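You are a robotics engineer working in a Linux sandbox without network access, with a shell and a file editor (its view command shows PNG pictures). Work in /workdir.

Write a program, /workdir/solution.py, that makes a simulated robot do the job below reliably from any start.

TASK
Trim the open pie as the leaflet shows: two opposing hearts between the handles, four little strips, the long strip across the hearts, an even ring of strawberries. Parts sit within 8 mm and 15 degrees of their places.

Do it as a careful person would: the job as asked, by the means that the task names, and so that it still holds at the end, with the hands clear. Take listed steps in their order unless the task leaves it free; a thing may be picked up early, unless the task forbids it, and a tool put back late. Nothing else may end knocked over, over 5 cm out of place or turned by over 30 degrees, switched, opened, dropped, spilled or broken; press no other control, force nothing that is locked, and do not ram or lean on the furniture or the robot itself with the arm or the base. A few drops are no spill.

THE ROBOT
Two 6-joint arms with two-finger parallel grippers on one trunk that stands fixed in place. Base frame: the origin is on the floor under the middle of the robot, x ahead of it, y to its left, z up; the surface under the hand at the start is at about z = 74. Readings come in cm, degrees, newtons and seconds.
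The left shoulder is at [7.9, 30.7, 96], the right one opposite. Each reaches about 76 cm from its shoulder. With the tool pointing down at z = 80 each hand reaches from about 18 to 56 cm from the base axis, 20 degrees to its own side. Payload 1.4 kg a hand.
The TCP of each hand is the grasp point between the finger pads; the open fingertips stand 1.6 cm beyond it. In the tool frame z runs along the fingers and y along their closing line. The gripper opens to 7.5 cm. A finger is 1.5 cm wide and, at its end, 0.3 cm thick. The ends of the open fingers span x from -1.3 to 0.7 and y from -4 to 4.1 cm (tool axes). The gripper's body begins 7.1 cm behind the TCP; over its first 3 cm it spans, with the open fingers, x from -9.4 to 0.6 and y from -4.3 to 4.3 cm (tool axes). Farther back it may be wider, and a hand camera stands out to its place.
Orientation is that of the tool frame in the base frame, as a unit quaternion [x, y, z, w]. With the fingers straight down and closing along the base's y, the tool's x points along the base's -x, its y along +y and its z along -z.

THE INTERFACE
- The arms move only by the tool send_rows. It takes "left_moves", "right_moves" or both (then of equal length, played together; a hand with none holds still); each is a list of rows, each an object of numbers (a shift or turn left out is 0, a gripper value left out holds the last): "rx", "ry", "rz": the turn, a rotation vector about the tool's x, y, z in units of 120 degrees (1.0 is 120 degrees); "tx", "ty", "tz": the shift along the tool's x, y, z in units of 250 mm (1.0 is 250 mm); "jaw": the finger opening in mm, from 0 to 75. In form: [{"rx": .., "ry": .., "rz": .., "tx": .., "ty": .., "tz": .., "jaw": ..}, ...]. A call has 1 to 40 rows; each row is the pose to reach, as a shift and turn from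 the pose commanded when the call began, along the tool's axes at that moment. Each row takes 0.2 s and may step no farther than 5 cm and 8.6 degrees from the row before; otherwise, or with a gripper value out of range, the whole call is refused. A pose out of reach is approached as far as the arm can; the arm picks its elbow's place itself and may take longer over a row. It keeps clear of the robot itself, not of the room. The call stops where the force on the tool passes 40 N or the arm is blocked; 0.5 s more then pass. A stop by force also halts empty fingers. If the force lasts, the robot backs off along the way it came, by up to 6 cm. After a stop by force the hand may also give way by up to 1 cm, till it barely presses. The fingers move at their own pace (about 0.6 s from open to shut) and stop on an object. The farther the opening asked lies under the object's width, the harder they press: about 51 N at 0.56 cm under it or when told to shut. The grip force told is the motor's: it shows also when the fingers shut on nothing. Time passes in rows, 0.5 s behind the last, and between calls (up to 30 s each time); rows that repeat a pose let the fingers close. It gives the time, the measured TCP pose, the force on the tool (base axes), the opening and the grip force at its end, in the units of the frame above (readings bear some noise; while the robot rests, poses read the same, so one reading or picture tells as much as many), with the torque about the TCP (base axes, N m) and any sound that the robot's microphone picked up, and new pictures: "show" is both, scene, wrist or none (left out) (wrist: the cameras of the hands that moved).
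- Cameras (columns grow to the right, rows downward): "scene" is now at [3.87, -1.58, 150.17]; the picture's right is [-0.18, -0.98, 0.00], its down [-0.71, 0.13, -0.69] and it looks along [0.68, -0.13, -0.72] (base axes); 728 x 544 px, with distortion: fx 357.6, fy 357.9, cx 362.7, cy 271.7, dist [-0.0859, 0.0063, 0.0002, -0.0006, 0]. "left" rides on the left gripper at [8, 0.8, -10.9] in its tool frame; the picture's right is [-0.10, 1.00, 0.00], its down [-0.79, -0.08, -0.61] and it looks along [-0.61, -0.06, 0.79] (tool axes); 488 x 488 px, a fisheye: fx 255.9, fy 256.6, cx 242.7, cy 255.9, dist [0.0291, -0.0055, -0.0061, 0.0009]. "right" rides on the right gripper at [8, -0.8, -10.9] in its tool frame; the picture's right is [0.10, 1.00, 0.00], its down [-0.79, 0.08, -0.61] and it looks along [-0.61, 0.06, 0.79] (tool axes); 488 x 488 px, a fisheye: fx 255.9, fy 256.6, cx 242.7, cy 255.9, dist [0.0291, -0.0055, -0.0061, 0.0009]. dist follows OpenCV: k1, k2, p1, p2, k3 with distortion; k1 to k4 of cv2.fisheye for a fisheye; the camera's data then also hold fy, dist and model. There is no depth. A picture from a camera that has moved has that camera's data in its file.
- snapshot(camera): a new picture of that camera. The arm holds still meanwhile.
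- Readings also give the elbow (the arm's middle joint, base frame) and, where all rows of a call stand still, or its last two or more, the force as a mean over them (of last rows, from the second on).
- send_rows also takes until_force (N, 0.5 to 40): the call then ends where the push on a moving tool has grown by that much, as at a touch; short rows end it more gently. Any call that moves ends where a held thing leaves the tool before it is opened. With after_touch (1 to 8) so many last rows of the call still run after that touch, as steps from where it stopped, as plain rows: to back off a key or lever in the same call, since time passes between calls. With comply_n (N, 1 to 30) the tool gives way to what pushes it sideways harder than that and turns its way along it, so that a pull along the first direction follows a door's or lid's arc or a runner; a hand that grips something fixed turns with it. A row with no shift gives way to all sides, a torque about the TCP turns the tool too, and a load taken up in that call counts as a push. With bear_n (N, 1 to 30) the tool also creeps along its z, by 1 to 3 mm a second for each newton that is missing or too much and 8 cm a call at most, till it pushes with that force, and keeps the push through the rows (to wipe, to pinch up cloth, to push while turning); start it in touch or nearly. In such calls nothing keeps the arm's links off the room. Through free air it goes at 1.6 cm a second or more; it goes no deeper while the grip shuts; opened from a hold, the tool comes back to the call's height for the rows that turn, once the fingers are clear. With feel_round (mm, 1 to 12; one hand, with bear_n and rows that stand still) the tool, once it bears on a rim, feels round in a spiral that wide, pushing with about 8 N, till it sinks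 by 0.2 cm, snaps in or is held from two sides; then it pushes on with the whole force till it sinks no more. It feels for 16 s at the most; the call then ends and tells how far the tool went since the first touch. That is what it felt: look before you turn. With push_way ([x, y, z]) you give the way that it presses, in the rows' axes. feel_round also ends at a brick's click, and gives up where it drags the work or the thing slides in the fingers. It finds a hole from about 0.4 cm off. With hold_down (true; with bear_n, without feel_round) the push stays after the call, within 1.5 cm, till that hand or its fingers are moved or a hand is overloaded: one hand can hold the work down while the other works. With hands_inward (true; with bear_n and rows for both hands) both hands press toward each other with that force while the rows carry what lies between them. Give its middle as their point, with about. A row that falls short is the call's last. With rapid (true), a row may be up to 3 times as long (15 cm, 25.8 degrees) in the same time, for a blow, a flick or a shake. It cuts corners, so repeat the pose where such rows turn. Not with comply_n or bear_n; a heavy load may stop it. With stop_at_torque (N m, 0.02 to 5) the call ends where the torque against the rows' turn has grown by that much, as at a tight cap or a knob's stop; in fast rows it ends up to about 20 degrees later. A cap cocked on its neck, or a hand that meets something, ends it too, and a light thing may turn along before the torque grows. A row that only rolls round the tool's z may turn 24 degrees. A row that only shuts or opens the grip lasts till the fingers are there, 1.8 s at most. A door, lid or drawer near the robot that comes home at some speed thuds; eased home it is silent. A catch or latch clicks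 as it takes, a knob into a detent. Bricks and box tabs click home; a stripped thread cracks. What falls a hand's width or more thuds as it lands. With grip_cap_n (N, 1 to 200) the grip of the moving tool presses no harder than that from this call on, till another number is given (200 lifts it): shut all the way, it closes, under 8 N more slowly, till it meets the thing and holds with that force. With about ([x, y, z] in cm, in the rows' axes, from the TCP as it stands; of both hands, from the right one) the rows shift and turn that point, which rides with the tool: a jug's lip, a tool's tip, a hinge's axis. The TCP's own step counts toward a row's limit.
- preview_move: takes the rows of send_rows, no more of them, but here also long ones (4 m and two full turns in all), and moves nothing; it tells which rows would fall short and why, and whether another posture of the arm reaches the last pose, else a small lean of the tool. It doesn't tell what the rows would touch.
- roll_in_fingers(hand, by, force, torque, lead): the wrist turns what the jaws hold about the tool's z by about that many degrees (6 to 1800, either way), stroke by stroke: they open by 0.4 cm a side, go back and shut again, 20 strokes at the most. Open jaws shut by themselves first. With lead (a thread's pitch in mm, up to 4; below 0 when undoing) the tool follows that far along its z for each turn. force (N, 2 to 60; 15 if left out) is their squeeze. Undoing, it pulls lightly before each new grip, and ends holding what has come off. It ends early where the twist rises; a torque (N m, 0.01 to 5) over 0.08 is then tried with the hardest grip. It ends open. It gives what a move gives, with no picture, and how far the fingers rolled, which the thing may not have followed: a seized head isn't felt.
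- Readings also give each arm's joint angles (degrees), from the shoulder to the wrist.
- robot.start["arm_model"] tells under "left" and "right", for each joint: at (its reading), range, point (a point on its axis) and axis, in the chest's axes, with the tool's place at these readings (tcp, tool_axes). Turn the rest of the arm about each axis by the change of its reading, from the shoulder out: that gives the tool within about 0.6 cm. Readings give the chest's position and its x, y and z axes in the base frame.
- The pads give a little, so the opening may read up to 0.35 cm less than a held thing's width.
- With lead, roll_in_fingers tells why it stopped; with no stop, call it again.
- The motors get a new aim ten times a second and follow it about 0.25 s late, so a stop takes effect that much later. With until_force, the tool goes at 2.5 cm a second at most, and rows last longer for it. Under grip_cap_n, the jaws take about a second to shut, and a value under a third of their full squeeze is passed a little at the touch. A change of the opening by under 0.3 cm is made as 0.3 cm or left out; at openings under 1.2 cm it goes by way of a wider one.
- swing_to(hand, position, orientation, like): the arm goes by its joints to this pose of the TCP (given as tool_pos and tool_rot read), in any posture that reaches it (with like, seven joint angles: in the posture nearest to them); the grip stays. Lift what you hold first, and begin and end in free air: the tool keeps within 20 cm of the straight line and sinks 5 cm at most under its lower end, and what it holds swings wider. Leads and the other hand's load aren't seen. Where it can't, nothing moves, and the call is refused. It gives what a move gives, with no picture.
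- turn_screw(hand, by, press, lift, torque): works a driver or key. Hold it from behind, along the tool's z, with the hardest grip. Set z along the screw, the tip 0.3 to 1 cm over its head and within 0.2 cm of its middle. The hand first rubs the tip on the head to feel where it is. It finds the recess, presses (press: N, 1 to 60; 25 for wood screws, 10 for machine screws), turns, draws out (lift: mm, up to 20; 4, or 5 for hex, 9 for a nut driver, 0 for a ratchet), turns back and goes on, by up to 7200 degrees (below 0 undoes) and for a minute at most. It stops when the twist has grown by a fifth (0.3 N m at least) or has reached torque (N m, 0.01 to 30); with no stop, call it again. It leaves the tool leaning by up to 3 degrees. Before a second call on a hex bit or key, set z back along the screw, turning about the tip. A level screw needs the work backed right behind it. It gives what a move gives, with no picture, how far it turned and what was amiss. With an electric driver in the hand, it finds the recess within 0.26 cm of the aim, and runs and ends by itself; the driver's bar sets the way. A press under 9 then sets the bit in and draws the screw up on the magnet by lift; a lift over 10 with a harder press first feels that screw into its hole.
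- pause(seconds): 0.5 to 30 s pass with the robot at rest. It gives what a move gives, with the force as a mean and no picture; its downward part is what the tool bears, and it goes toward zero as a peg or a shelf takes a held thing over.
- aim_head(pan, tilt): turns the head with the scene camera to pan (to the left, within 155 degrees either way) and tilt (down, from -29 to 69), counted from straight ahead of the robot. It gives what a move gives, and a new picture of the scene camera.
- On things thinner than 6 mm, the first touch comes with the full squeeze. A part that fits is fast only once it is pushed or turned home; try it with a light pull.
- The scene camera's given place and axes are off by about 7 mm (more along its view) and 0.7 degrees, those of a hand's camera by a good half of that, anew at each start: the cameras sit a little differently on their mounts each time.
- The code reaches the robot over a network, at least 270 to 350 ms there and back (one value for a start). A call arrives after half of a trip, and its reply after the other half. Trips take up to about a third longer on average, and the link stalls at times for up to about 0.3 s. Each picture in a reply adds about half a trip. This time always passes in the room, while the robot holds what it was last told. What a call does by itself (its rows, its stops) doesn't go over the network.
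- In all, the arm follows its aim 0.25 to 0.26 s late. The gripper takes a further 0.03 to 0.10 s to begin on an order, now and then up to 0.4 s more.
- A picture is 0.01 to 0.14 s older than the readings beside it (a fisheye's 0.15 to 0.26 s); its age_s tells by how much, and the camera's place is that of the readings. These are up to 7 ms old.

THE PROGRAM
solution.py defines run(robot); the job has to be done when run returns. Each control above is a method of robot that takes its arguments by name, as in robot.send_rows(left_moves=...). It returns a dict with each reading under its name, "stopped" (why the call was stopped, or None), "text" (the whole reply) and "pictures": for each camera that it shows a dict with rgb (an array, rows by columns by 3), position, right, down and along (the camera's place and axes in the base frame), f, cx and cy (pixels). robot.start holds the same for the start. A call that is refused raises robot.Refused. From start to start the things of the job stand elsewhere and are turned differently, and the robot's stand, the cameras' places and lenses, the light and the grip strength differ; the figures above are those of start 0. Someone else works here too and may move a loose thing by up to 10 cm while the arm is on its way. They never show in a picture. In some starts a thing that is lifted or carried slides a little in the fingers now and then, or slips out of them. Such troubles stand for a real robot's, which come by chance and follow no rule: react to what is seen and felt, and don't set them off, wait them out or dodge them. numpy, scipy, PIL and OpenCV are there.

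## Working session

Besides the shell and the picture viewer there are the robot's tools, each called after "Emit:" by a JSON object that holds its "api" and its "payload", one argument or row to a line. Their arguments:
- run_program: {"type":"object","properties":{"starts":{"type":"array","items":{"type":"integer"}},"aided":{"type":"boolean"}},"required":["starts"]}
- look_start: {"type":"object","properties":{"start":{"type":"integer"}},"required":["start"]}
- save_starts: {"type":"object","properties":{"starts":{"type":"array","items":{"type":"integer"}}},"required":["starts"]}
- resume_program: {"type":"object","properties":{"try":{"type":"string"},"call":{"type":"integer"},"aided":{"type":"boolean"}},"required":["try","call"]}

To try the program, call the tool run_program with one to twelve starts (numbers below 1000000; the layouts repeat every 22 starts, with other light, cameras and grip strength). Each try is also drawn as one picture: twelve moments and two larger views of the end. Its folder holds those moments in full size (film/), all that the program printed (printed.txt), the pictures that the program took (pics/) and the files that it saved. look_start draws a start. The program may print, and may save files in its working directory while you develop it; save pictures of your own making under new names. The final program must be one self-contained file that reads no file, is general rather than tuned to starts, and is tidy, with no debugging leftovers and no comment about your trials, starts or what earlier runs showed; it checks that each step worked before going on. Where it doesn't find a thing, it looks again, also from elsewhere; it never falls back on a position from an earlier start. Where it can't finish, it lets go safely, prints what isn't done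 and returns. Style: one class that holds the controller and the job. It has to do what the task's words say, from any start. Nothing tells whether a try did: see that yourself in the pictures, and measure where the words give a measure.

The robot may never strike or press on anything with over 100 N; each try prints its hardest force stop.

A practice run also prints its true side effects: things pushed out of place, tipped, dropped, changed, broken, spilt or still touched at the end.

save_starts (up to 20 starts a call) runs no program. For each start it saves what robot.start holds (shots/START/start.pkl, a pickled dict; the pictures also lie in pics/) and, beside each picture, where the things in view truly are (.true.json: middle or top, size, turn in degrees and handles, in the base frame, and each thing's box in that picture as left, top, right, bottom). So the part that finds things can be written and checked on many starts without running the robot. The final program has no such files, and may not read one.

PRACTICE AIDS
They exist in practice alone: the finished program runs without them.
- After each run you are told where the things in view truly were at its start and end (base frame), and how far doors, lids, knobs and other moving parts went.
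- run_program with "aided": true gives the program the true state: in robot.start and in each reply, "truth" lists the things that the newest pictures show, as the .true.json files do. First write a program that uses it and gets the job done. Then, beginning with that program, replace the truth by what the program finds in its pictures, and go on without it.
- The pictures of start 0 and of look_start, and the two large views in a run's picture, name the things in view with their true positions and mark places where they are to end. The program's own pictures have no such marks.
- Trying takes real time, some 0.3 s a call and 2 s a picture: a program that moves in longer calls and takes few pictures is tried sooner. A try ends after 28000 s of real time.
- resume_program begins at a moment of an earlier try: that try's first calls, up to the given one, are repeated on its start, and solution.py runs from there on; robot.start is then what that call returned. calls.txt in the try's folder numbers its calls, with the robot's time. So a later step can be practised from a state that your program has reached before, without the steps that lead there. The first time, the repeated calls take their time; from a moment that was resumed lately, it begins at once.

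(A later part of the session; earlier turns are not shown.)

View /workdir/tmp/a.png

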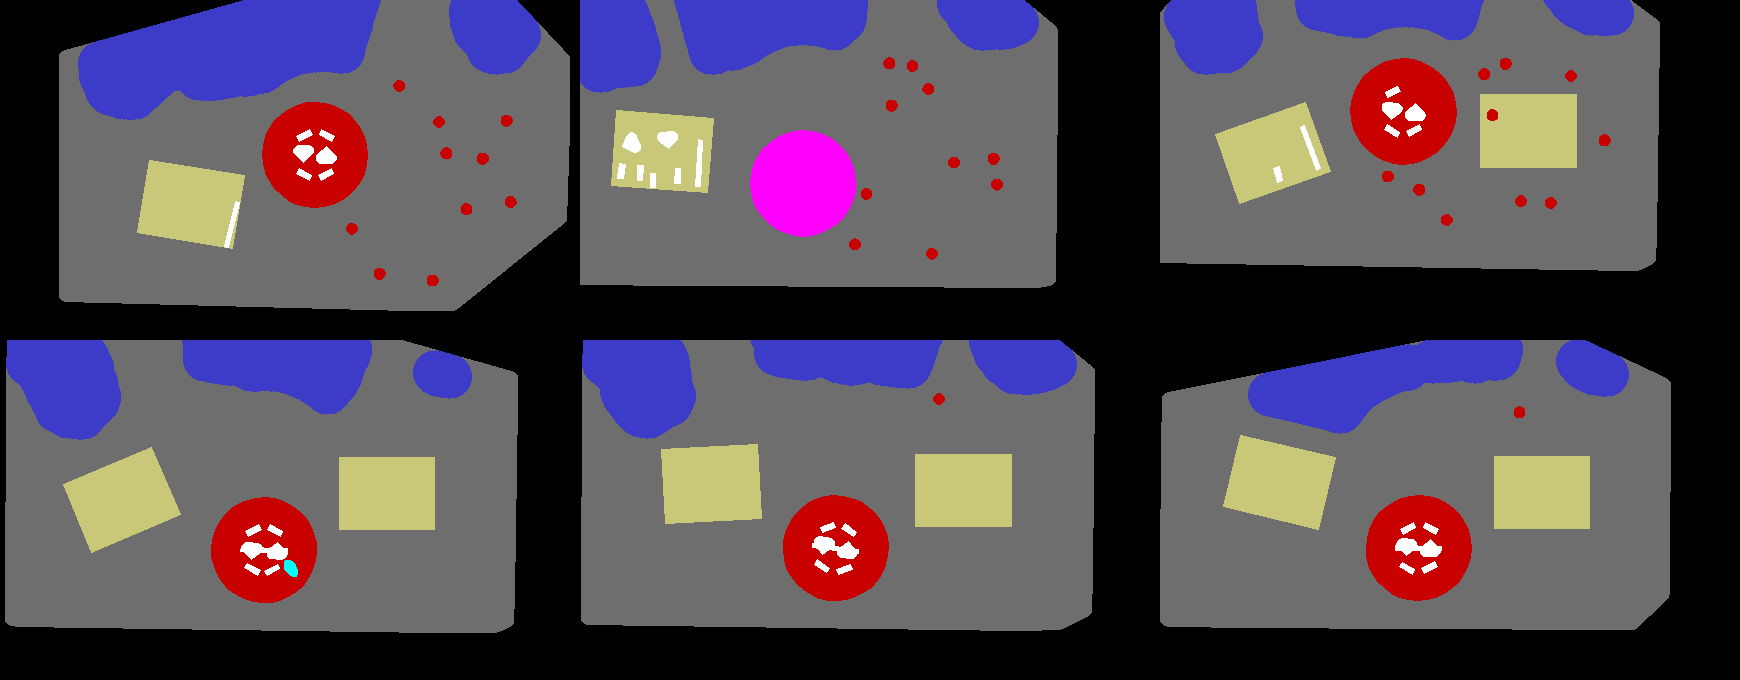

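```bash
cd /workdir && cat src/p1_head.py src/p2_see.py
```

```text
"""Trim the pie: two hearts, four little strips, the long strip, then a ring of strawberries.

The arms' readings are some degrees off, so one Kalman filter holds the errors of both arms and
of all cameras together with the poses of the things. It is fed with the things' outlines in every
picture. Lengths are in cm, angles in degrees, poses are 4 x 4 matrices in the base frame.
"""
import cv2
import numpy as np
from scipy import ndimage
from scipy.spatial.transform import Rotation

X, Y, Z = 0, 1, 2
HANDS = ("left", "right")
SIDE = {"left": 1, "right": -1}

# Heights in the room.
TABLE, BOARD, FILLING, CRUST, HANDLE, CLUTTER = 74.0, 74.8, 78.3, 79.3, 78.05, 90.0
PASTRY_THICKNESS = 0.8
LYING_TILT, RIGHTING_LEAN = 106.0, 20.0

# The arm. Joints: swivel, shoulder, elbow, wrist pitch, wrist yaw, roll.
ARM_BASE, SHOULDER, UPPER_ARM, FOREARM, WRIST = (6.0, 30.0, 96.02), 2.02, 26.39, 25.2, 7.42
WRIST_TO_TCP, ELBOW_KINK, STRAIGHTEST = np.array([4.39, 0.0, 16.6]), 13.72, 7.0
JOINT_LOW = np.array([-140.0, -85.0, 1.0, -71.0, -85.0, -115.0])
JOINT_HIGH = np.array([140.0, 115.0, 155.0, 99.0, 85.0, 115.0])
JOINT_COMFORT = np.array([10.0, 10.0, 45.0, 12.0, 20.0, 15.0])
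FRICTION_LAG, BACKLASH = np.array([0.27, 0.8, 0.4, 0.27, 0.35, 0.32]), 0.18
STIFFNESS = np.array([1.35, 1.35, 1.35, 0.25, 0.17, 0.12])  # N m per degree
PARKED = np.array([62.0, 0.0, 88.0, 90.0, 0.0, 0.0])
ROW_KEYS, ROW_UNITS = ("tx", "ty", "tz", "rx", "ry", "rz"), np.array([25.0] * 3 + [120.0] * 3)
HEAD_AIMS = ((-10.0, 55.0), (-35.0, 50.0), (15.0, 55.0))
PULL_FORCE, HOVER, HOOK_GAP, RELAY_COST = 10.5, 5.0, 1.0, 3.0
WIDE_GAP, NARROW_GAP = 1.29, 0.68  # how much wider than a thing the fingers open

# An arm's part of the filter's state, and how far each entry may be off at first.
OFFSET, LOCAL, STAND, MOUNT, SLACK = slice(0, 6), slice(6, 12), slice(12, 18), slice(18, 24), 24
LOCAL_SPREAD = np.array([0.1, 0.12, 0.12, 0.2, 0.25, 0.15])
ARM_SPREAD = np.r_[[2.2] * 6, LOCAL_SPREAD, 1, 1, 1, 0.7, 1, 0.3, [0.35] * 3, [0.45] * 3, 0.08]
HEAD_SPREAD = np.array([0.7, 0.7, 1.2, 0.7, 0.7, 0.7])
SEATED, SLID = (0.15, 0.06, 0.12, 1.0, 2.0, 1.5), (0.6, 0.1, 0.6, 4.0, 15.0, 4.0)

# The map of the table.
CELL, MAP_CORNER, MAP_SHAPE = 0.25, np.array([0.0, -105.0]), (440, 720)
MARGINS = (0.25, 0.75, 1.5)


def shift(by):
    by = np.asarray(by, float)
    pose = np.tile(np.eye(4), by.shape[:-1] + (1, 1))
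    pose[..., :3, 3] = by
    return pose


def turn(axis, angle):
    angle = np.radians(angle)
    pose = np.tile(np.eye(4), np.shape(angle) + (1, 1))
    a, b = (axis + 1) % 3, (axis + 2) % 3
    pose[..., a, a] = pose[..., b, b] = np.cos(angle)
    pose[..., b, a], pose[..., a, b] = np.sin(angle), -np.sin(angle)
    return pose


def rigid(six):
    """The pose for a shift and a rotation vector."""
    six = np.asarray(six, float)
    pose = shift(six[..., :3])
    pose[..., :3, :3] = Rotation.from_rotvec(six[..., 3:], degrees=True).as_matrix()
    return pose


def unrigid(pose):
    vector = Rotation.from_matrix(pose[..., :3, :3]).as_rotvec(degrees=True)
    return np.concatenate([pose[..., :3, 3], vector], -1)


def inverse(pose):
    return np.linalg.inv(pose)


def apply(pose, points):
    return points @ np.swapaxes(pose[..., :3, :3], -1, -2) + pose[..., None, :3, 3]


def length(vectors):
    return np.linalg.norm(vectors, axis=-1)


def unit(vectors):
    return vectors / (length(vectors)[..., None] + 1e-12)


def bearing(vectors):
    return np.degrees(np.arctan2(vectors[..., Y], vectors[..., X]))


def wrap(angle, period=360.0):
    return (angle + period / 2) % period - period / 2


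def combinations(*values):
    return [grid.ravel() for grid in np.meshgrid(*values, indexing="ij")]


def disc(radius):
    return cv2.getStructuringElement(cv2.MORPH_ELLIPSE, (2 * int(round(radius)) + 1,) * 2)


def fill_hull(image, pixels, value, rim=0):
    hull = cv2.convexHull(np.clip(np.round(pixels), -9999, 9999).astype(np.int32))
    cv2.fillConvexPoly(image, hull, value)
    if rim:
        cv2.polylines(image, [hull], True, value, 2 * rim)


def cells(points):
    """The map's (row, column) for points of the room."""
    index = np.round((np.asarray(points)[..., :2] - MAP_CORNER) / CELL).astype(int)
    return np.clip(index[..., 0], 0, MAP_SHAPE[0] - 1), np.clip(index[..., 1], 0, MAP_SHAPE[1] - 1)


def draw(image, points, value):
    fill_hull(image, (points[:, 1::-1] - MAP_CORNER[::-1]) / CELL, value)


def hand_turn(heading, tilt, roll=0.0):
    """Fingers down, then tipped forward along a heading, then rolled."""
    return turn(Z, heading) @ turn(Y, 180.0 - np.asarray(tilt)) @ turn(Z, roll)


def arm_base(hand):
    return np.array(ARM_BASE) * [1, SIDE[hand], 1]


def forward(q):
    """The tool's pose relative to the arm's base."""
    pose = turn(Z, q[..., 0]) @ shift([SHOULDER, 0, 0])
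    for joint, link in ((1, UPPER_ARM), (2, FOREARM), (3, WRIST)):
        pose = pose @ turn(Y, q[..., joint]) @ shift([0, 0, link])
    return pose @ turn(X, q[..., 4]) @ turn(Z, q[..., 5]) @ shift(WRIST_TO_TCP)


def backward(pose):
    """The joints for a pose relative to the arm's base; beyond its reach the arm is at its straightest."""
    wrist = pose[..., :3, 3] - pose[..., :3, :3] @ WRIST_TO_TCP
    swivel = bearing(wrist)
    rest = turn(Z, -swivel) @ pose
    pitch = np.arctan2(rest[..., 0, 2], rest[..., 2, 2]) % (2 * np.pi)
    yaw = -np.arcsin(np.clip(rest[..., 1, 2], -1, 1))
    roll = np.arctan2(rest[..., 1, 0], rest[..., 1, 1])
    out = length(wrist[..., :2]) - SHOULDER - WRIST * np.sin(pitch)
    up = wrist[..., Z] - WRIST * np.cos(pitch)
    cosine = (out ** 2 + up ** 2 - UPPER_ARM ** 2 - FOREARM ** 2) / (2 * UPPER_ARM * FOREARM)
    elbow = np.maximum(np.arccos(np.clip(cosine, -1, 1)), np.radians(STRAIGHTEST))
    lift = np.arctan2(out, up) - np.arctan2(FOREARM * np.sin(elbow), UPPER_ARM + FOREARM * np.cos(elbow))
    return np.degrees(np.stack([np.radians(swivel), lift, elbow, pitch - lift - elbow, yaw, roll], -1))


def prism(outline, low, high):
    return np.vstack([np.c_[outline, np.full(len(outline), z)] for z in (low, high)])


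def slab(long, wide):
    return prism(np.array([[1, 1], [-1, 1], [-1, -1], [1, -1]]) * [long / 2, wide / 2], -0.4, 0.4)


def circle(radius, count=24):
    angle = np.arange(count) * 2 * np.pi / count
    return np.c_[radius * np.cos(angle), radius * np.sin(angle)]


def revolved(profile, count=24):
    return np.vstack([np.c_[circle(radius, count), np.full(count, z)] for z, radius in profile])


def heart_shape():
    angle = np.radians(np.linspace(-47, 90, 10))
    lobe = np.c_[1.2 + 1.3 * np.cos(angle), 0.8 + 1.3 * np.sin(angle)]
    return prism(np.vstack([lobe, lobe * [-1, 1], [[0, -2.1]]]), -0.4, 0.4)


def loft(sections, gap):
    """Points on the sides of a body given by its sections (z, x from, x to, y from, y to)."""
    sections, points = np.array(sections, float), []
    for z in np.linspace(sections[0, 0], sections[-1, 0], int(np.ptp(sections[:, 0]) / gap) + 2):
        x0, x1, y0, y1 = (np.interp(z, sections[:, 0], sections[:, k]) for k in range(1, 5))
        xs, ys = (np.linspace(a, b, int((b - a) / gap) + 2) for a, b in ((x0, x1), (y0, y1)))
        points += [(x, y, z) for x in xs for y in ys if x in (x0, x1) or y in (y0, y1)]
    return np.array(points)


# Shapes about their middles (the pie: about its foot, handles along x).
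SHAPES = {
    "heart": heart_shape(),
    "little strip": slab(3.6, 1.4),
    "long strip": slab(11.6, 1.1),
    "berry": revolved([(-1.7, 1.03), (-1.3, 1.28), (-0.6, 1.36), (0.65, 1.07), (1.3, 0.68), (1.7, 0.28)]),
    "pie": revolved([(0.0, 11.0), (4.2, 13.15), (4.9, 13.0), (5.3, 12.3)], 36),
}
HALF_HANDLE = np.array([[12.5, 3.55], [14.9, 2.95], [15.5, 2.6], [15.8, 1.9]])
HANDLE_SHAPE = prism(np.vstack([HALF_HANDLE, HALF_HANDLE * [1, -1]]), HANDLE - TABLE - 0.45, HANDLE - TABLE)
HANDLE_SHAPES = (HANDLE_SHAPE, HANDLE_SHAPE * [-1, 1, 1])
CRUST_RINGS = np.array([np.c_[circle(radius + crimp * np.sin(np.arange(96) * np.pi / 2), 96), np.full(96, z)]
                        for radius, crimp, z in ((11.04, 0.135, 4.2), (11.03, 0.07, 4.7), (11.63, 0.0, 5.3))])

# The hand in the tool frame; a finger's y counts outward from its pad.
FINGER_END = loft([(-1.4, -3.4, 0.7, 0, 1.08), (1.6, -0.4, 0.7, 0, 0.3)], 0.7)
FINGER_ROOT = loft([(-5.6, -10.5, 0.7, 0, 2.7), (-3.8, -6.0, 0.7, 0, 2.1), (-1.4, -3.4, 0.7, 0, 1.3)], 1.8)
PALM = loft([(-9.5, -10.5, 0.7, -4.6, 4.6), (-5.6, -10.5, 0.7, -4.6, 4.6)], 2.4)
MOTOR = loft([(-15.0, -7.5, -1.4, -3.1, 3.1), (-9.5, -7.5, -1.4, -3.1, 3.1)], 4.0)
CAMERA_BOX = np.array([(x, y, z) for y in (-1.2, 0.0, 1.2)
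                       for x, z in ((9.2, -10.3), (10.7, -12.2), (7.3, -11.8), (8.8, -13.7))])

# The leaflet: what goes where on the pie (along the handles, across them, turn), in its order.
DESIGN = (
    [("heart", -2.9, 0.0, 0.0), ("heart", 2.9, 0.0, 180.0)]
    + [("little strip", 2.75 * u, 4.87 * v, -29.0 * u * v) for u in (-1, 1) for v in (-1, 1)]
    + [("long strip", 0.0, 0.0, 0.0)]
    + [("berry", u, v, 0.0) for u, v in circle(9.0, 10)]
)
RING = [index for index, (kind, *_) in enumerate(DESIGN) if kind == "berry"]
SYMMETRY = {"heart": 360.0, "little strip": 180.0, "long strip": 180.0, "berry": 15.0, "pie": 180.0}

# Where pastry can be pinched: x, y, the hand's heading, the width between the pads, and a cost.
PINCHES = {
    "heart": [(-0.64 * side, 0.2, 43.0 * side + about, 4.23, 0.0) for side in (1, -1) for about in (0, 180)]
    + [(0.0, 0.8, heading, 5.0, 0.5) for heading in (90, 270)],
    "little strip": [(0.0, 0.0, 0.0, 1.4, 0.0), (0.0, 0.0, 90.0, 3.6, 1.0)],
    "long strip": [(0.0, 0.0, 0.0, 1.1, 0.0)],
}
# Where a berry can be pinched: height on its axis, how far along the fingers, the width, and a cost.
BERRY_PINCHES = ((-0.6, 1.0, 2.79, 0.0), (-0.2, 1.15, 2.7, 0.6), (0.2, 1.4, 2.5, 1.5))


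class Record:
    def __init__(self, **fields):
        self.__dict__.update(fields)


class Trouble(Exception):
    """A step could not be done."""


def fingers(shape, jaw):
    return [(shape + [0, jaw / 2, 0]) * [1, side, 1] for side in (1, -1)]


def hand_points(jaw):
    """Points on the fingers' ends, and on the rest of the hand."""
    return np.vstack(fingers(FINGER_END, jaw)), np.vstack([*fingers(FINGER_ROOT, jaw), PALM, MOTOR, CAMERA_BOX])


def clearance(points, heights):
    return np.min(points[..., Z] - heights[cells(points)], -1)


def raised(pose, by):
    return shift([0.0, 0.0, by]) @ pose


def alike(kind, poses):
    """All the poses in which a thing is as good as in the given ones, along a new axis."""
    lying = kind == "berry" and poses[..., Z, Z].max() < 0.8
    return poses[..., None, :, :] @ turn(Z, np.arange(0, 360, 360 if lying else SYMMETRY[kind]))


def resting_pose(kind, spot, floor, yaw, lean=0.0):
    """The pose of a thing that touches the floor under a spot, leaning over toward its yaw."""
    height = -apply(turn(Y, lean), SHAPES[kind])[:, Z].min()
    return shift([spot[X], spot[Y], floor + height]) @ turn(Z, yaw) @ turn(Y, lean)


def holds_for(kind, lying):
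    """The ways to hold a thing: the tool's pose in the thing's frame, the open and shut jaw, and a cost."""
    ways = []
    for tilt in np.arange(-38, 72, 4):
        for x, y, heading, width, cost in PINCHES.get(kind, ()):
            tool = shift([x, y, 0.0]) @ hand_turn(heading, tilt) @ shift([-0.2, 0.0, -1.3])
            ways.append((raised(tool, -0.17 - apply(tool, FINGER_END * [1, 0, 1])[:, Z].min()), width, cost))
        for height, depth, width, cost in BERRY_PINCHES[:(2 if lying else 3) * (kind == "berry")]:
            rolls = (0, -22, 22) if tilt > 52 else (0,)
            turns = [(turn(Y, -LYING_TILT * lying) @ hand_turn(heading, tilt, roll), abs(roll) / 20)
                     for roll in rolls for heading in (0, 180)[:1 + lying]]
            ways += [(shift([0.0, 0.0, height]) @ pose @ shift([-0.15, 0.0, -depth]), width, cost + more)
                     for pose, more in turns]
    return [Record(tool=tool, width=width, jaw=width + NARROW_GAP, cost=cost) for tool, width, cost in ways]


def project(lens, points):
    """Pixels for points in the camera's frame."""
    k = lens["dist"]
    if lens["model"] == "fisheye":
        radius = length(points[:, :2]) + 1e-9
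        angle = np.minimum(np.arctan2(radius, points[:, Z]), 1.6)
        flat = points[:, :2] * (angle * np.polyval([*k[3::-1], 1], angle ** 2) / radius)[:, None]
    else:
        x, y = np.clip(points[:, :2] / np.maximum(points[:, 2:], 1e-3), -1.6, 1.6).T
        square = x * x + y * y
        gain = np.polyval([k[4], k[1], k[0], 1], square)
        flat = np.c_[x * gain + 2 * k[2] * x * y + k[3] * (square + 2 * x * x),
                     y * gain + 2 * k[3] * x * y + k[2] * (square + 2 * y * y)]
    return flat * [lens["f"], lens["fy"]] + [lens["cx"], lens["cy"]]


def rays(lens, pixels):
    """Unit rays in the camera's frame for pixels."""
    k = np.asarray(lens["dist"], float)
    flat = (np.asarray(pixels, float) - [lens["cx"], lens["cy"]]) / [lens["f"], lens["fy"]]
    if lens["model"] != "fisheye":
        return unit(np.c_[cv2.undistortPoints(flat[:, None], np.eye(3), k)[:, 0], np.ones(len(flat))])
    angle = radius = length(flat)
    for _ in range(5):
        angle = radius / np.polyval([*k[3::-1], 1], np.minimum(angle, 1.6) ** 2)
    return np.c_[unit(flat) * np.sin(angle)[:, None], np.cos(angle)]


def sample(image, pixels, outside=0.0):
    pixels = pixels.astype(np.float32).reshape(len(pixels), -1, 2)
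    return cv2.remap(image, pixels[..., 0], pixels[..., 1], cv2.INTER_LINEAR, borderValue=outside)


def outline(shape, eye, count):
    """Points along a convex shape's outline as seen from eye, and the outward normals there."""
    sight = shape - eye
    along = unit(sight.mean(0))
    across = unit(np.cross(along, [0.31, 0.83, 0.47]))
    flat = np.c_[sight @ across, sight @ np.cross(along, across)] / np.maximum(sight @ along, 1e-3)[:, None]
    ring = cv2.convexHull(flat.astype(np.float32), returnPoints=False).ravel()
    ring = np.r_[ring, ring[0]]
    run = np.r_[0, np.cumsum(length(np.diff(flat[ring], axis=0)))]
    at = (np.arange(count) + 0.5) * run[-1] / count
    points = np.stack([np.interp(at, run, shape[ring, k]) for k in range(3)], -1)
    edge = np.searchsorted(run, at)
    normals = unit(np.cross(shape[ring[edge]] - shape[ring[edge - 1]], points - eye))
    return points, normals * np.sign(np.sum(normals * (points - shape.mean(0)), 1))[:, None]


def filling_outline(eye):
    """Where the filling ends in a picture: at the crust's foot, or behind its shoulder or its crest."""
    normals = unit(np.cross(np.cross(CRUST_RINGS, [0, 0, 1.0]), CRUST_RINGS - eye))
    normals *= np.sign(np.sum(normals[..., :2] * CRUST_RINGS[..., :2], -1))[..., None]
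    at = np.digitize(-normals[1, :, Z], [0.0, 0.7]), np.arange(CRUST_RINGS.shape[1])
    return CRUST_RINGS[at], normals[at]


def handles_outline(eye):
    """The handles' outlines as far as they show beside the crust."""
< truncated lines 348-551 >
...!= "heart") | (abs(points[:, X]) > 0.9) | (points[:, Y] < 0)
        if thing.kind == "berry":
            return [(points, normals, *((["ripe"], 0.12) if self.is_on_pie(thing) else (["red", "ripe"], 0.035)))]
        return [(points[real], normals[real], ["pale", "cream"], 0.035)]

    def fit(self, view, thing):
        """Pull a thing's outline onto the edges in a view. Gives the filter's update and how well it fits."""
        camera_slots = self.head if view.camera == "scene" else self.arms[view.camera].slots
        slots = thing.slots if thing.hand and thing.kind != "fingers" else np.r_[camera_slots, thing.slots]
        prior = self.spread[np.ix_(slots, slots)]
        nudges = np.zeros((len(slots) + 1, len(self.state)))
        nudges[np.arange(len(slots)) + 1, slots] = 1e-3
        others = [other for other in self.parts if other is not thing and not other.lost]
        covered = self.silhouettes(view, others, 2) | view.hidden
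        behind_pie = covered | self.silhouettes(view, [self.pie] * (thing is not self.pie and not self.pie.lost), 2)
        change, reach, focal = np.zeros(len(slots)), None, view.lens["f"]
        result = Record(shown=0.0, misfit=1.0, surprise=0.0, gain=None)
        for rounds_left in range(12, 0, -1):
            states = self.state + nudges
            states[:, slots] += change
            poses = self.pose(thing, states)
            relative = inverse(self.camera_pose(view, states)) @ poses
            if unit(relative[0, :3, 3])[Z] < 0.2:
                return result
            found, total, shown = [], 0, 0
            for points, normals, fields, error in self.edges_of(view, thing, inverse(relative[0])[:3, 3]):
                if not len(points):
                    continue
                seen_at = apply(relative, points)
                normals = normals @ relative[0, :3, :3].T
                pixels = project(view.lens, seen_at[0])
                across = unit(project(view.lens, seen_at[0] + 0.01 * normals) - pixels)
                scale = focal / length(seen_at[0])
                slope = 1e3 * np.einsum("nkj,kj->kn", seen_at[1:] - seen_at[0], normals) * scale[:, None]
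                if reach is None:
                    reach = np.clip(2 + 2.5 * np.sqrt(np.sum(slope @ prior * slope, 1).mean()), 4, 70)
                offset, good = find_edges([view.fields[name] for name in fields], pixels, across, reach)
                low = apply(poses[0], points)[:, Z] < FILLING - 0.5
                free = [np.where(low, sample(behind_pie, at, 1)[:, 0], sample(covered, at, 1)[:, 0]) == 0
                        for at in (pixels, pixels + offset[:, None] * across)]
                total, shown = total + len(points), shown + free[0].sum()
                miss = np.sum(rays(view.lens, pixels + offset[:, None] * across) * normals, 1) * focal
                found.append(np.c_[miss, np.hypot(0.3, error * scale), slope][good & free[0] & free[1]])
            found = np.vstack(found)
            result.shown = shown / total
            if len(found) < 8:
                return Record(shown=result.shown, misfit=1.0, surprise=0.0, gain=None)
            miss, noise, slope = found[:, 0], found[:, 1], found[:, 2:]
            weight = 1 / (1 + (miss / np.maximum(reach / 2, 2 * noise)) ** 2) ** 2 / noise ** 2
            weight *= min(1.0, (30 if thing is self.pie else 12) / shown)
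            weights = np.diag(weight) - np.outer(weight, weight) / (weight.sum() + 4.0)
            information = slope.T @ weights @ slope
            solver = np.linalg.inv(np.eye(len(slots)) + information @ prior)
            gain = solver @ slope.T @ weights @ (miss + slope @ change)
            step, change = slope @ (prior @ gain - change), prior @ gain
            if reach <= 3 and (abs(step).max() < 0.3 or rounds_left == 1):
                break
            reach = max(3.0, min(0.65 * reach, 3.0 * 1.6 ** (rounds_left - 3)))
        miss = miss - step
        miss -= np.clip(np.median(miss), -1, 1)
        result.misfit = (np.minimum((miss / (3 * noise)) ** 2, 1).sum() + shown - len(miss)) / shown
        result.surprise, result.slots = gain @ prior @ gain, slots
        result.gain, result.shrink = gain, solver @ information
        return result

    def accept(self, thing, fit):
        link = self.spread[:, fit.slots]
        self.state += link @ fit.gain
        self.spread -= link @ fit.shrink @ link.T
        self.spread = (self.spread + self.spread.T) / 2
        thing.seen, thing.lost, thing.doubts = self.looks, False, 0

    def try_guess(self, view, thing, guess):
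        self.suppose_resting(thing, *guess, spread=(2.0, 12.0) if thing is self.pie else (0.6, 25.0))
        return self.fit(view, thing)

    def best_guess(self, view, thing, spot):
        """The resting pose (spot, yaw, lying) near a spot in which a thing fits a view best, and its misfit."""
        if thing.kind == "berry":
            in_ring = self.on_pie(spot) and any(length(self.goals(index)[0, :2, 3] - spot[:2]) < 0.9 for index in RING)
            guesses = [(spot, 0.0, False)] + [(spot, yaw, True) for yaw in range(0, 360, 45) if not in_ring]
        else:
            count = {"heart": 10, "little strip": 5, "long strip": 12, "pie": 12}[thing.kind]
            guesses = [(spot, yaw, False) for yaw in np.arange(count) * SYMMETRY[thing.kind] / count]
        before, scores = (self.state.copy(), self.spread.copy(), thing.origin), []
        for guess in guesses:
            fit = self.try_guess(view, thing, guess)
            scores.append(fit.misfit + 0.04 * guess[2] + (fit.shown < 0.45))
        self.state, self.spread, thing.origin = before
        return Record(guess=guesses[np.argmin(scores)], misfit=min(scores))

    def adopt(self, view, thing, guess):
        before = None if thing.origin is None else self.pose(thing)
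        fit = self.try_guess(view, thing, guess)
        if fit.gain is not None:
            self.accept(thing, fit)
        if thing is self.pie and before is not None:
            self.take_along(before)

    def take_along(self, before):
        """The pie has moved from this pose, and with it all that lies on it."""
        after = min(alike("pie", self.pose(self.pie)), key=lambda pose: -pose[:3, X] @ before[:3, X])
        self.pie.origin = self.pie.origin @ inverse(self.pose(self.pie)) @ after
        for part in self.resting():
            if length(self.position(part)[:2] - before[:2, 3]) < 12.0:
                self.suppose(part, after @ inverse(before) @ self.pose(part), [0.3, 0.3, 0.08, 1.0, 1.0, 2.0])

    def follow(self, view, thing):
        """Check a thing at the place where it is believed to be. A part on the pie is given one more chance."""
        fit = self.fit(view, thing)
        good = fit.shown > 0.3 and fit.misfit < 0.45 and fit.surprise < 25
        near = length(self.position(thing) - self.camera_pose(view)[:3, 3]) < 36
        gone = fit.shown > 0.6 and (near or view.camera == "scene") and (fit.misfit > 0.6 or fit.surprise > 25)
        settled = thing is not self.pie and self.is_on_pie(thing) and not thing.lost
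        thing.doubts += gone
        vague = not good or thing.kind == "berry" and fit.misfit > 0.12
        if near and fit.shown > 0.6 and (thing.doubts > 1 if settled else vague):
            best = self.best_guess(view, thing, self.position(thing))
            if best.misfit < (0.6 * fit.misfit if good else 0.3) and not self.is_taken(thing, best.guess[0]):
                return self.adopt(view, thing, best.guess)
        if good:
            self.accept(thing, fit)
        elif gone and thing.doubts > settled:
            thing.lost = True

    def follow_held(self, view, hand):
        """See how the thing sits in the fingers; it may have slid."""
        held = self.arms[hand].held
        for spread, misfit in ((SEATED, 0.25), (SLID, 0.3)):
            self.suppose(held.thing, held.seat, spread, hand)
            fit = self.fit(view, held.thing)
            if fit.misfit < misfit and fit.surprise < 12:
                self.accept(held.thing, fit)
                held.seat = self.local_pose(held.thing) if spread is SLID else held.seat
                return
        self.suppose(held.thing, held.seat, SEATED, hand)

    def is_taken(self, thing, spot):
        return any(other is not thing and other.kind == thing.kind and not other.lost
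                   and length(self.position(other)[:2] - spot[:2]) < 1.5 for other in self.resting())

    def candidates(self, view, kind):
        """Spots where a patch of the kind's colour and size shows that no known thing accounts for."""
        known = [thing for thing in self.parts if not thing.lost and kind != "pie"]
        mask = view.fields["red" if kind in ("berry", "pie") else "cream"] > 0.55
        if kind == "berry" and not self.pie.lost:
            filling = mask & (self.silhouettes(view, [self.pie], 2) > 0)
            fallen = any(part.lost and part.origin is not None and part.kind == kind for part in self.parts)
            level = np.median(view.fields["ripe"][filling]) + 0.6 if fallen and filling.any() else np.inf
            mask &= ~filling | (view.fields["ripe"] > level)
        mask &= (view.hidden == 0) & (self.silhouettes(view, known, 2) == 0)
        mask = cv2.morphologyEx(mask.astype(np.uint8), cv2.MORPH_OPEN, disc(1))
        mask = cv2.morphologyEx(mask, cv2.MORPH_CLOSE, disc(1))
        count, labels, stats, middles = cv2.connectedComponentsWithStats(mask)
        least, most = {"heart": (7, 26), "little strip": (2, 9), "long strip": (6, 22),
                       "berry": (2.5, 24), "pie": (100, 480)}[kind]
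        camera, spots = self.camera_pose(view), []
        for label in np.flatnonzero(stats[1:, cv2.CC_STAT_AREA] > 15) + 1:
            pixels = middles[label][None]
            if kind == "berry":
                depth = ndimage.gaussian_filter(ndimage.distance_transform_edt(labels == label), 1.0)
                tops = (depth == ndimage.maximum_filter(depth, 5)) & (depth > 0.7 * depth.max())
                pixels = np.argwhere(tops)[:4, ::-1]
            for ray in rays(view.lens, pixels) @ camera[:3, :3].T:
                if ray[Z] > -0.2:
                    continue
                upper, lower = (camera[:3, 3] + ray * (height - camera[Z, 3]) / ray[Z]
                                for height in (FILLING + 0.4, BOARD + (0.9 if kind == "berry" else 0.4)))
                spot = upper if kind == "pie" or self.on_pie(upper) else lower
                area = stats[label, cv2.CC_STAT_AREA] * (length(spot - camera[:3, 3]) / view.lens["f"]) ** 2
                within_reach = min(length((spot - arm_base(hand))[:2]) for hand in HANDS) < 81
                if least < area < most and within_reach and self.table[cells(spot)] and not self.clutter[cells(spot)]:
                    spots.append(spot)
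        return spots

    def discover(self, view, kind):
        """Give the lost things of a kind the unexplained patches that fit best."""
        lost = [thing for thing in (self.pie, *self.parts) if thing.kind == kind and thing.lost and not thing.hand]
        finds = [self.best_guess(view, lost[0], spot) for spot in (self.candidates(view, kind) if lost else [])]
        for find in sorted(finds, key=lambda find: find.misfit):
            spot = find.guess[0]
            lost.sort(key=lambda thing: 15 if thing.origin is None else length(self.position(thing) - spot))
            if lost and find.misfit < 0.35 and not self.is_taken(lost[0], spot):
                self.adopt(view, lost.pop(0), find.guess)

    def study(self, view):
        """Bring everything that is known up to date with a view."""
        self.looks += 1
        if view.camera != "scene":
            arm, q = self.arms[view.camera], self.joints(view.camera)
            kept, slots = 0.93 * np.exp(-length(q - arm.last_look) / 50), arm.slots[LOCAL]
            arm.last_look = q
            self.state[slots] *= kept
            self.spread[slots] *= kept
            self.spread[:, slots] *= kept
            self.spread[slots, slots] += (1 - kept ** 2) * LOCAL_SPREAD ** 2
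            if not arm.held:
                tips = Record(kind="fingers", slots=np.zeros(0, int), origin=np.eye(4), hand=view.camera)
                fit = self.fit(view, tips)
                if fit.misfit < 0.4:
                    self.accept(tips, fit)
            self.hide_hand(view)
            if arm.held:
                self.follow_held(view, view.camera)
        if self.pie.origin is not None:
            self.follow(view, self.pie)
        self.discover(view, "pie")
        middle = self.camera_pose(view)[:3, 3]
        for thing in sorted(self.resting(), key=lambda part: length(self.position(part) - middle)):
            self.follow(view, thing)
        for kind in ("long strip", "heart", "little strip", "berry"):
            self.discover(view, kind)

    def map_table(self, view):
        """Map the table's top, the two boards on it, and whatever else stands there."""
        rows, columns = np.indices(MAP_SHAPE).reshape(2, -1)
        points = np.c_[np.c_[rows, columns] * CELL + MAP_CORNER, np.full(len(rows), (TABLE + BOARD) / 2)]
        pixels = self.pixels(view, points).reshape(MAP_SHAPE + (2,))
        image = np.log(cv2.GaussianBlur(view.image, (0, 0), 1.2) + 10)
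        rough = np.hypot(cv2.Sobel(image, -1, 1, 0), cv2.Sobel(image, -1, 0, 1)).max(2) / 8
        plain = (rough < 0.022) & (np.ptp(image, axis=2) < 0.17) & (view.hidden == 0)
        self.ground[:], accounted = TABLE, np.zeros(MAP_SHAPE, np.uint8)
        for field, is_red in ((plain, False), (view.fields["red"] > 0.6, True)):
            mask = cv2.morphologyEx(sample(field.astype(np.uint8), pixels), cv2.MORPH_OPEN, disc(2 if is_red else 6))
            _, labels, stats, _ = cv2.connectedComponentsWithStats(mask, connectivity=4)
            areas = stats[1:, cv2.CC_STAT_AREA] * CELL ** 2
            for label in np.argsort(-areas)[:np.sum(areas > 200)] + 1:
                patch = np.argwhere(labels == label)[:, ::-1].astype(np.int32)
                middle, sides, angle = cv2.minAreaRect(patch)
                if not is_red and label == np.argmax(areas) + 1:
                    table = np.zeros(MAP_SHAPE, np.uint8)
                    fill_hull(table, patch, 1)
                    self.table, accounted = table > 0, accounted | (labels == label)
                elif max(sides) * CELL < 30 and self.table[int(middle[1]), int(middle[0])]:
                    fill_hull(accounted, patch, 1, rim=int(6 / CELL) if is_red else int(2 / CELL))
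                    if cv2.contourArea(cv2.convexHull(patch)) > 0.87 * np.prod(sides):
                        rim = 0.0 if is_red else 1.4 / CELL
                        fill_hull(self.ground, cv2.boxPoints((middle, np.add(sides, rim), angle)), BOARD)
        unknown = (self.table & (accounted == 0)).astype(np.uint8)
        self.clutter = cv2.morphologyEx(unknown, cv2.MORPH_OPEN, disc(5.5 / CELL)) > 0
```

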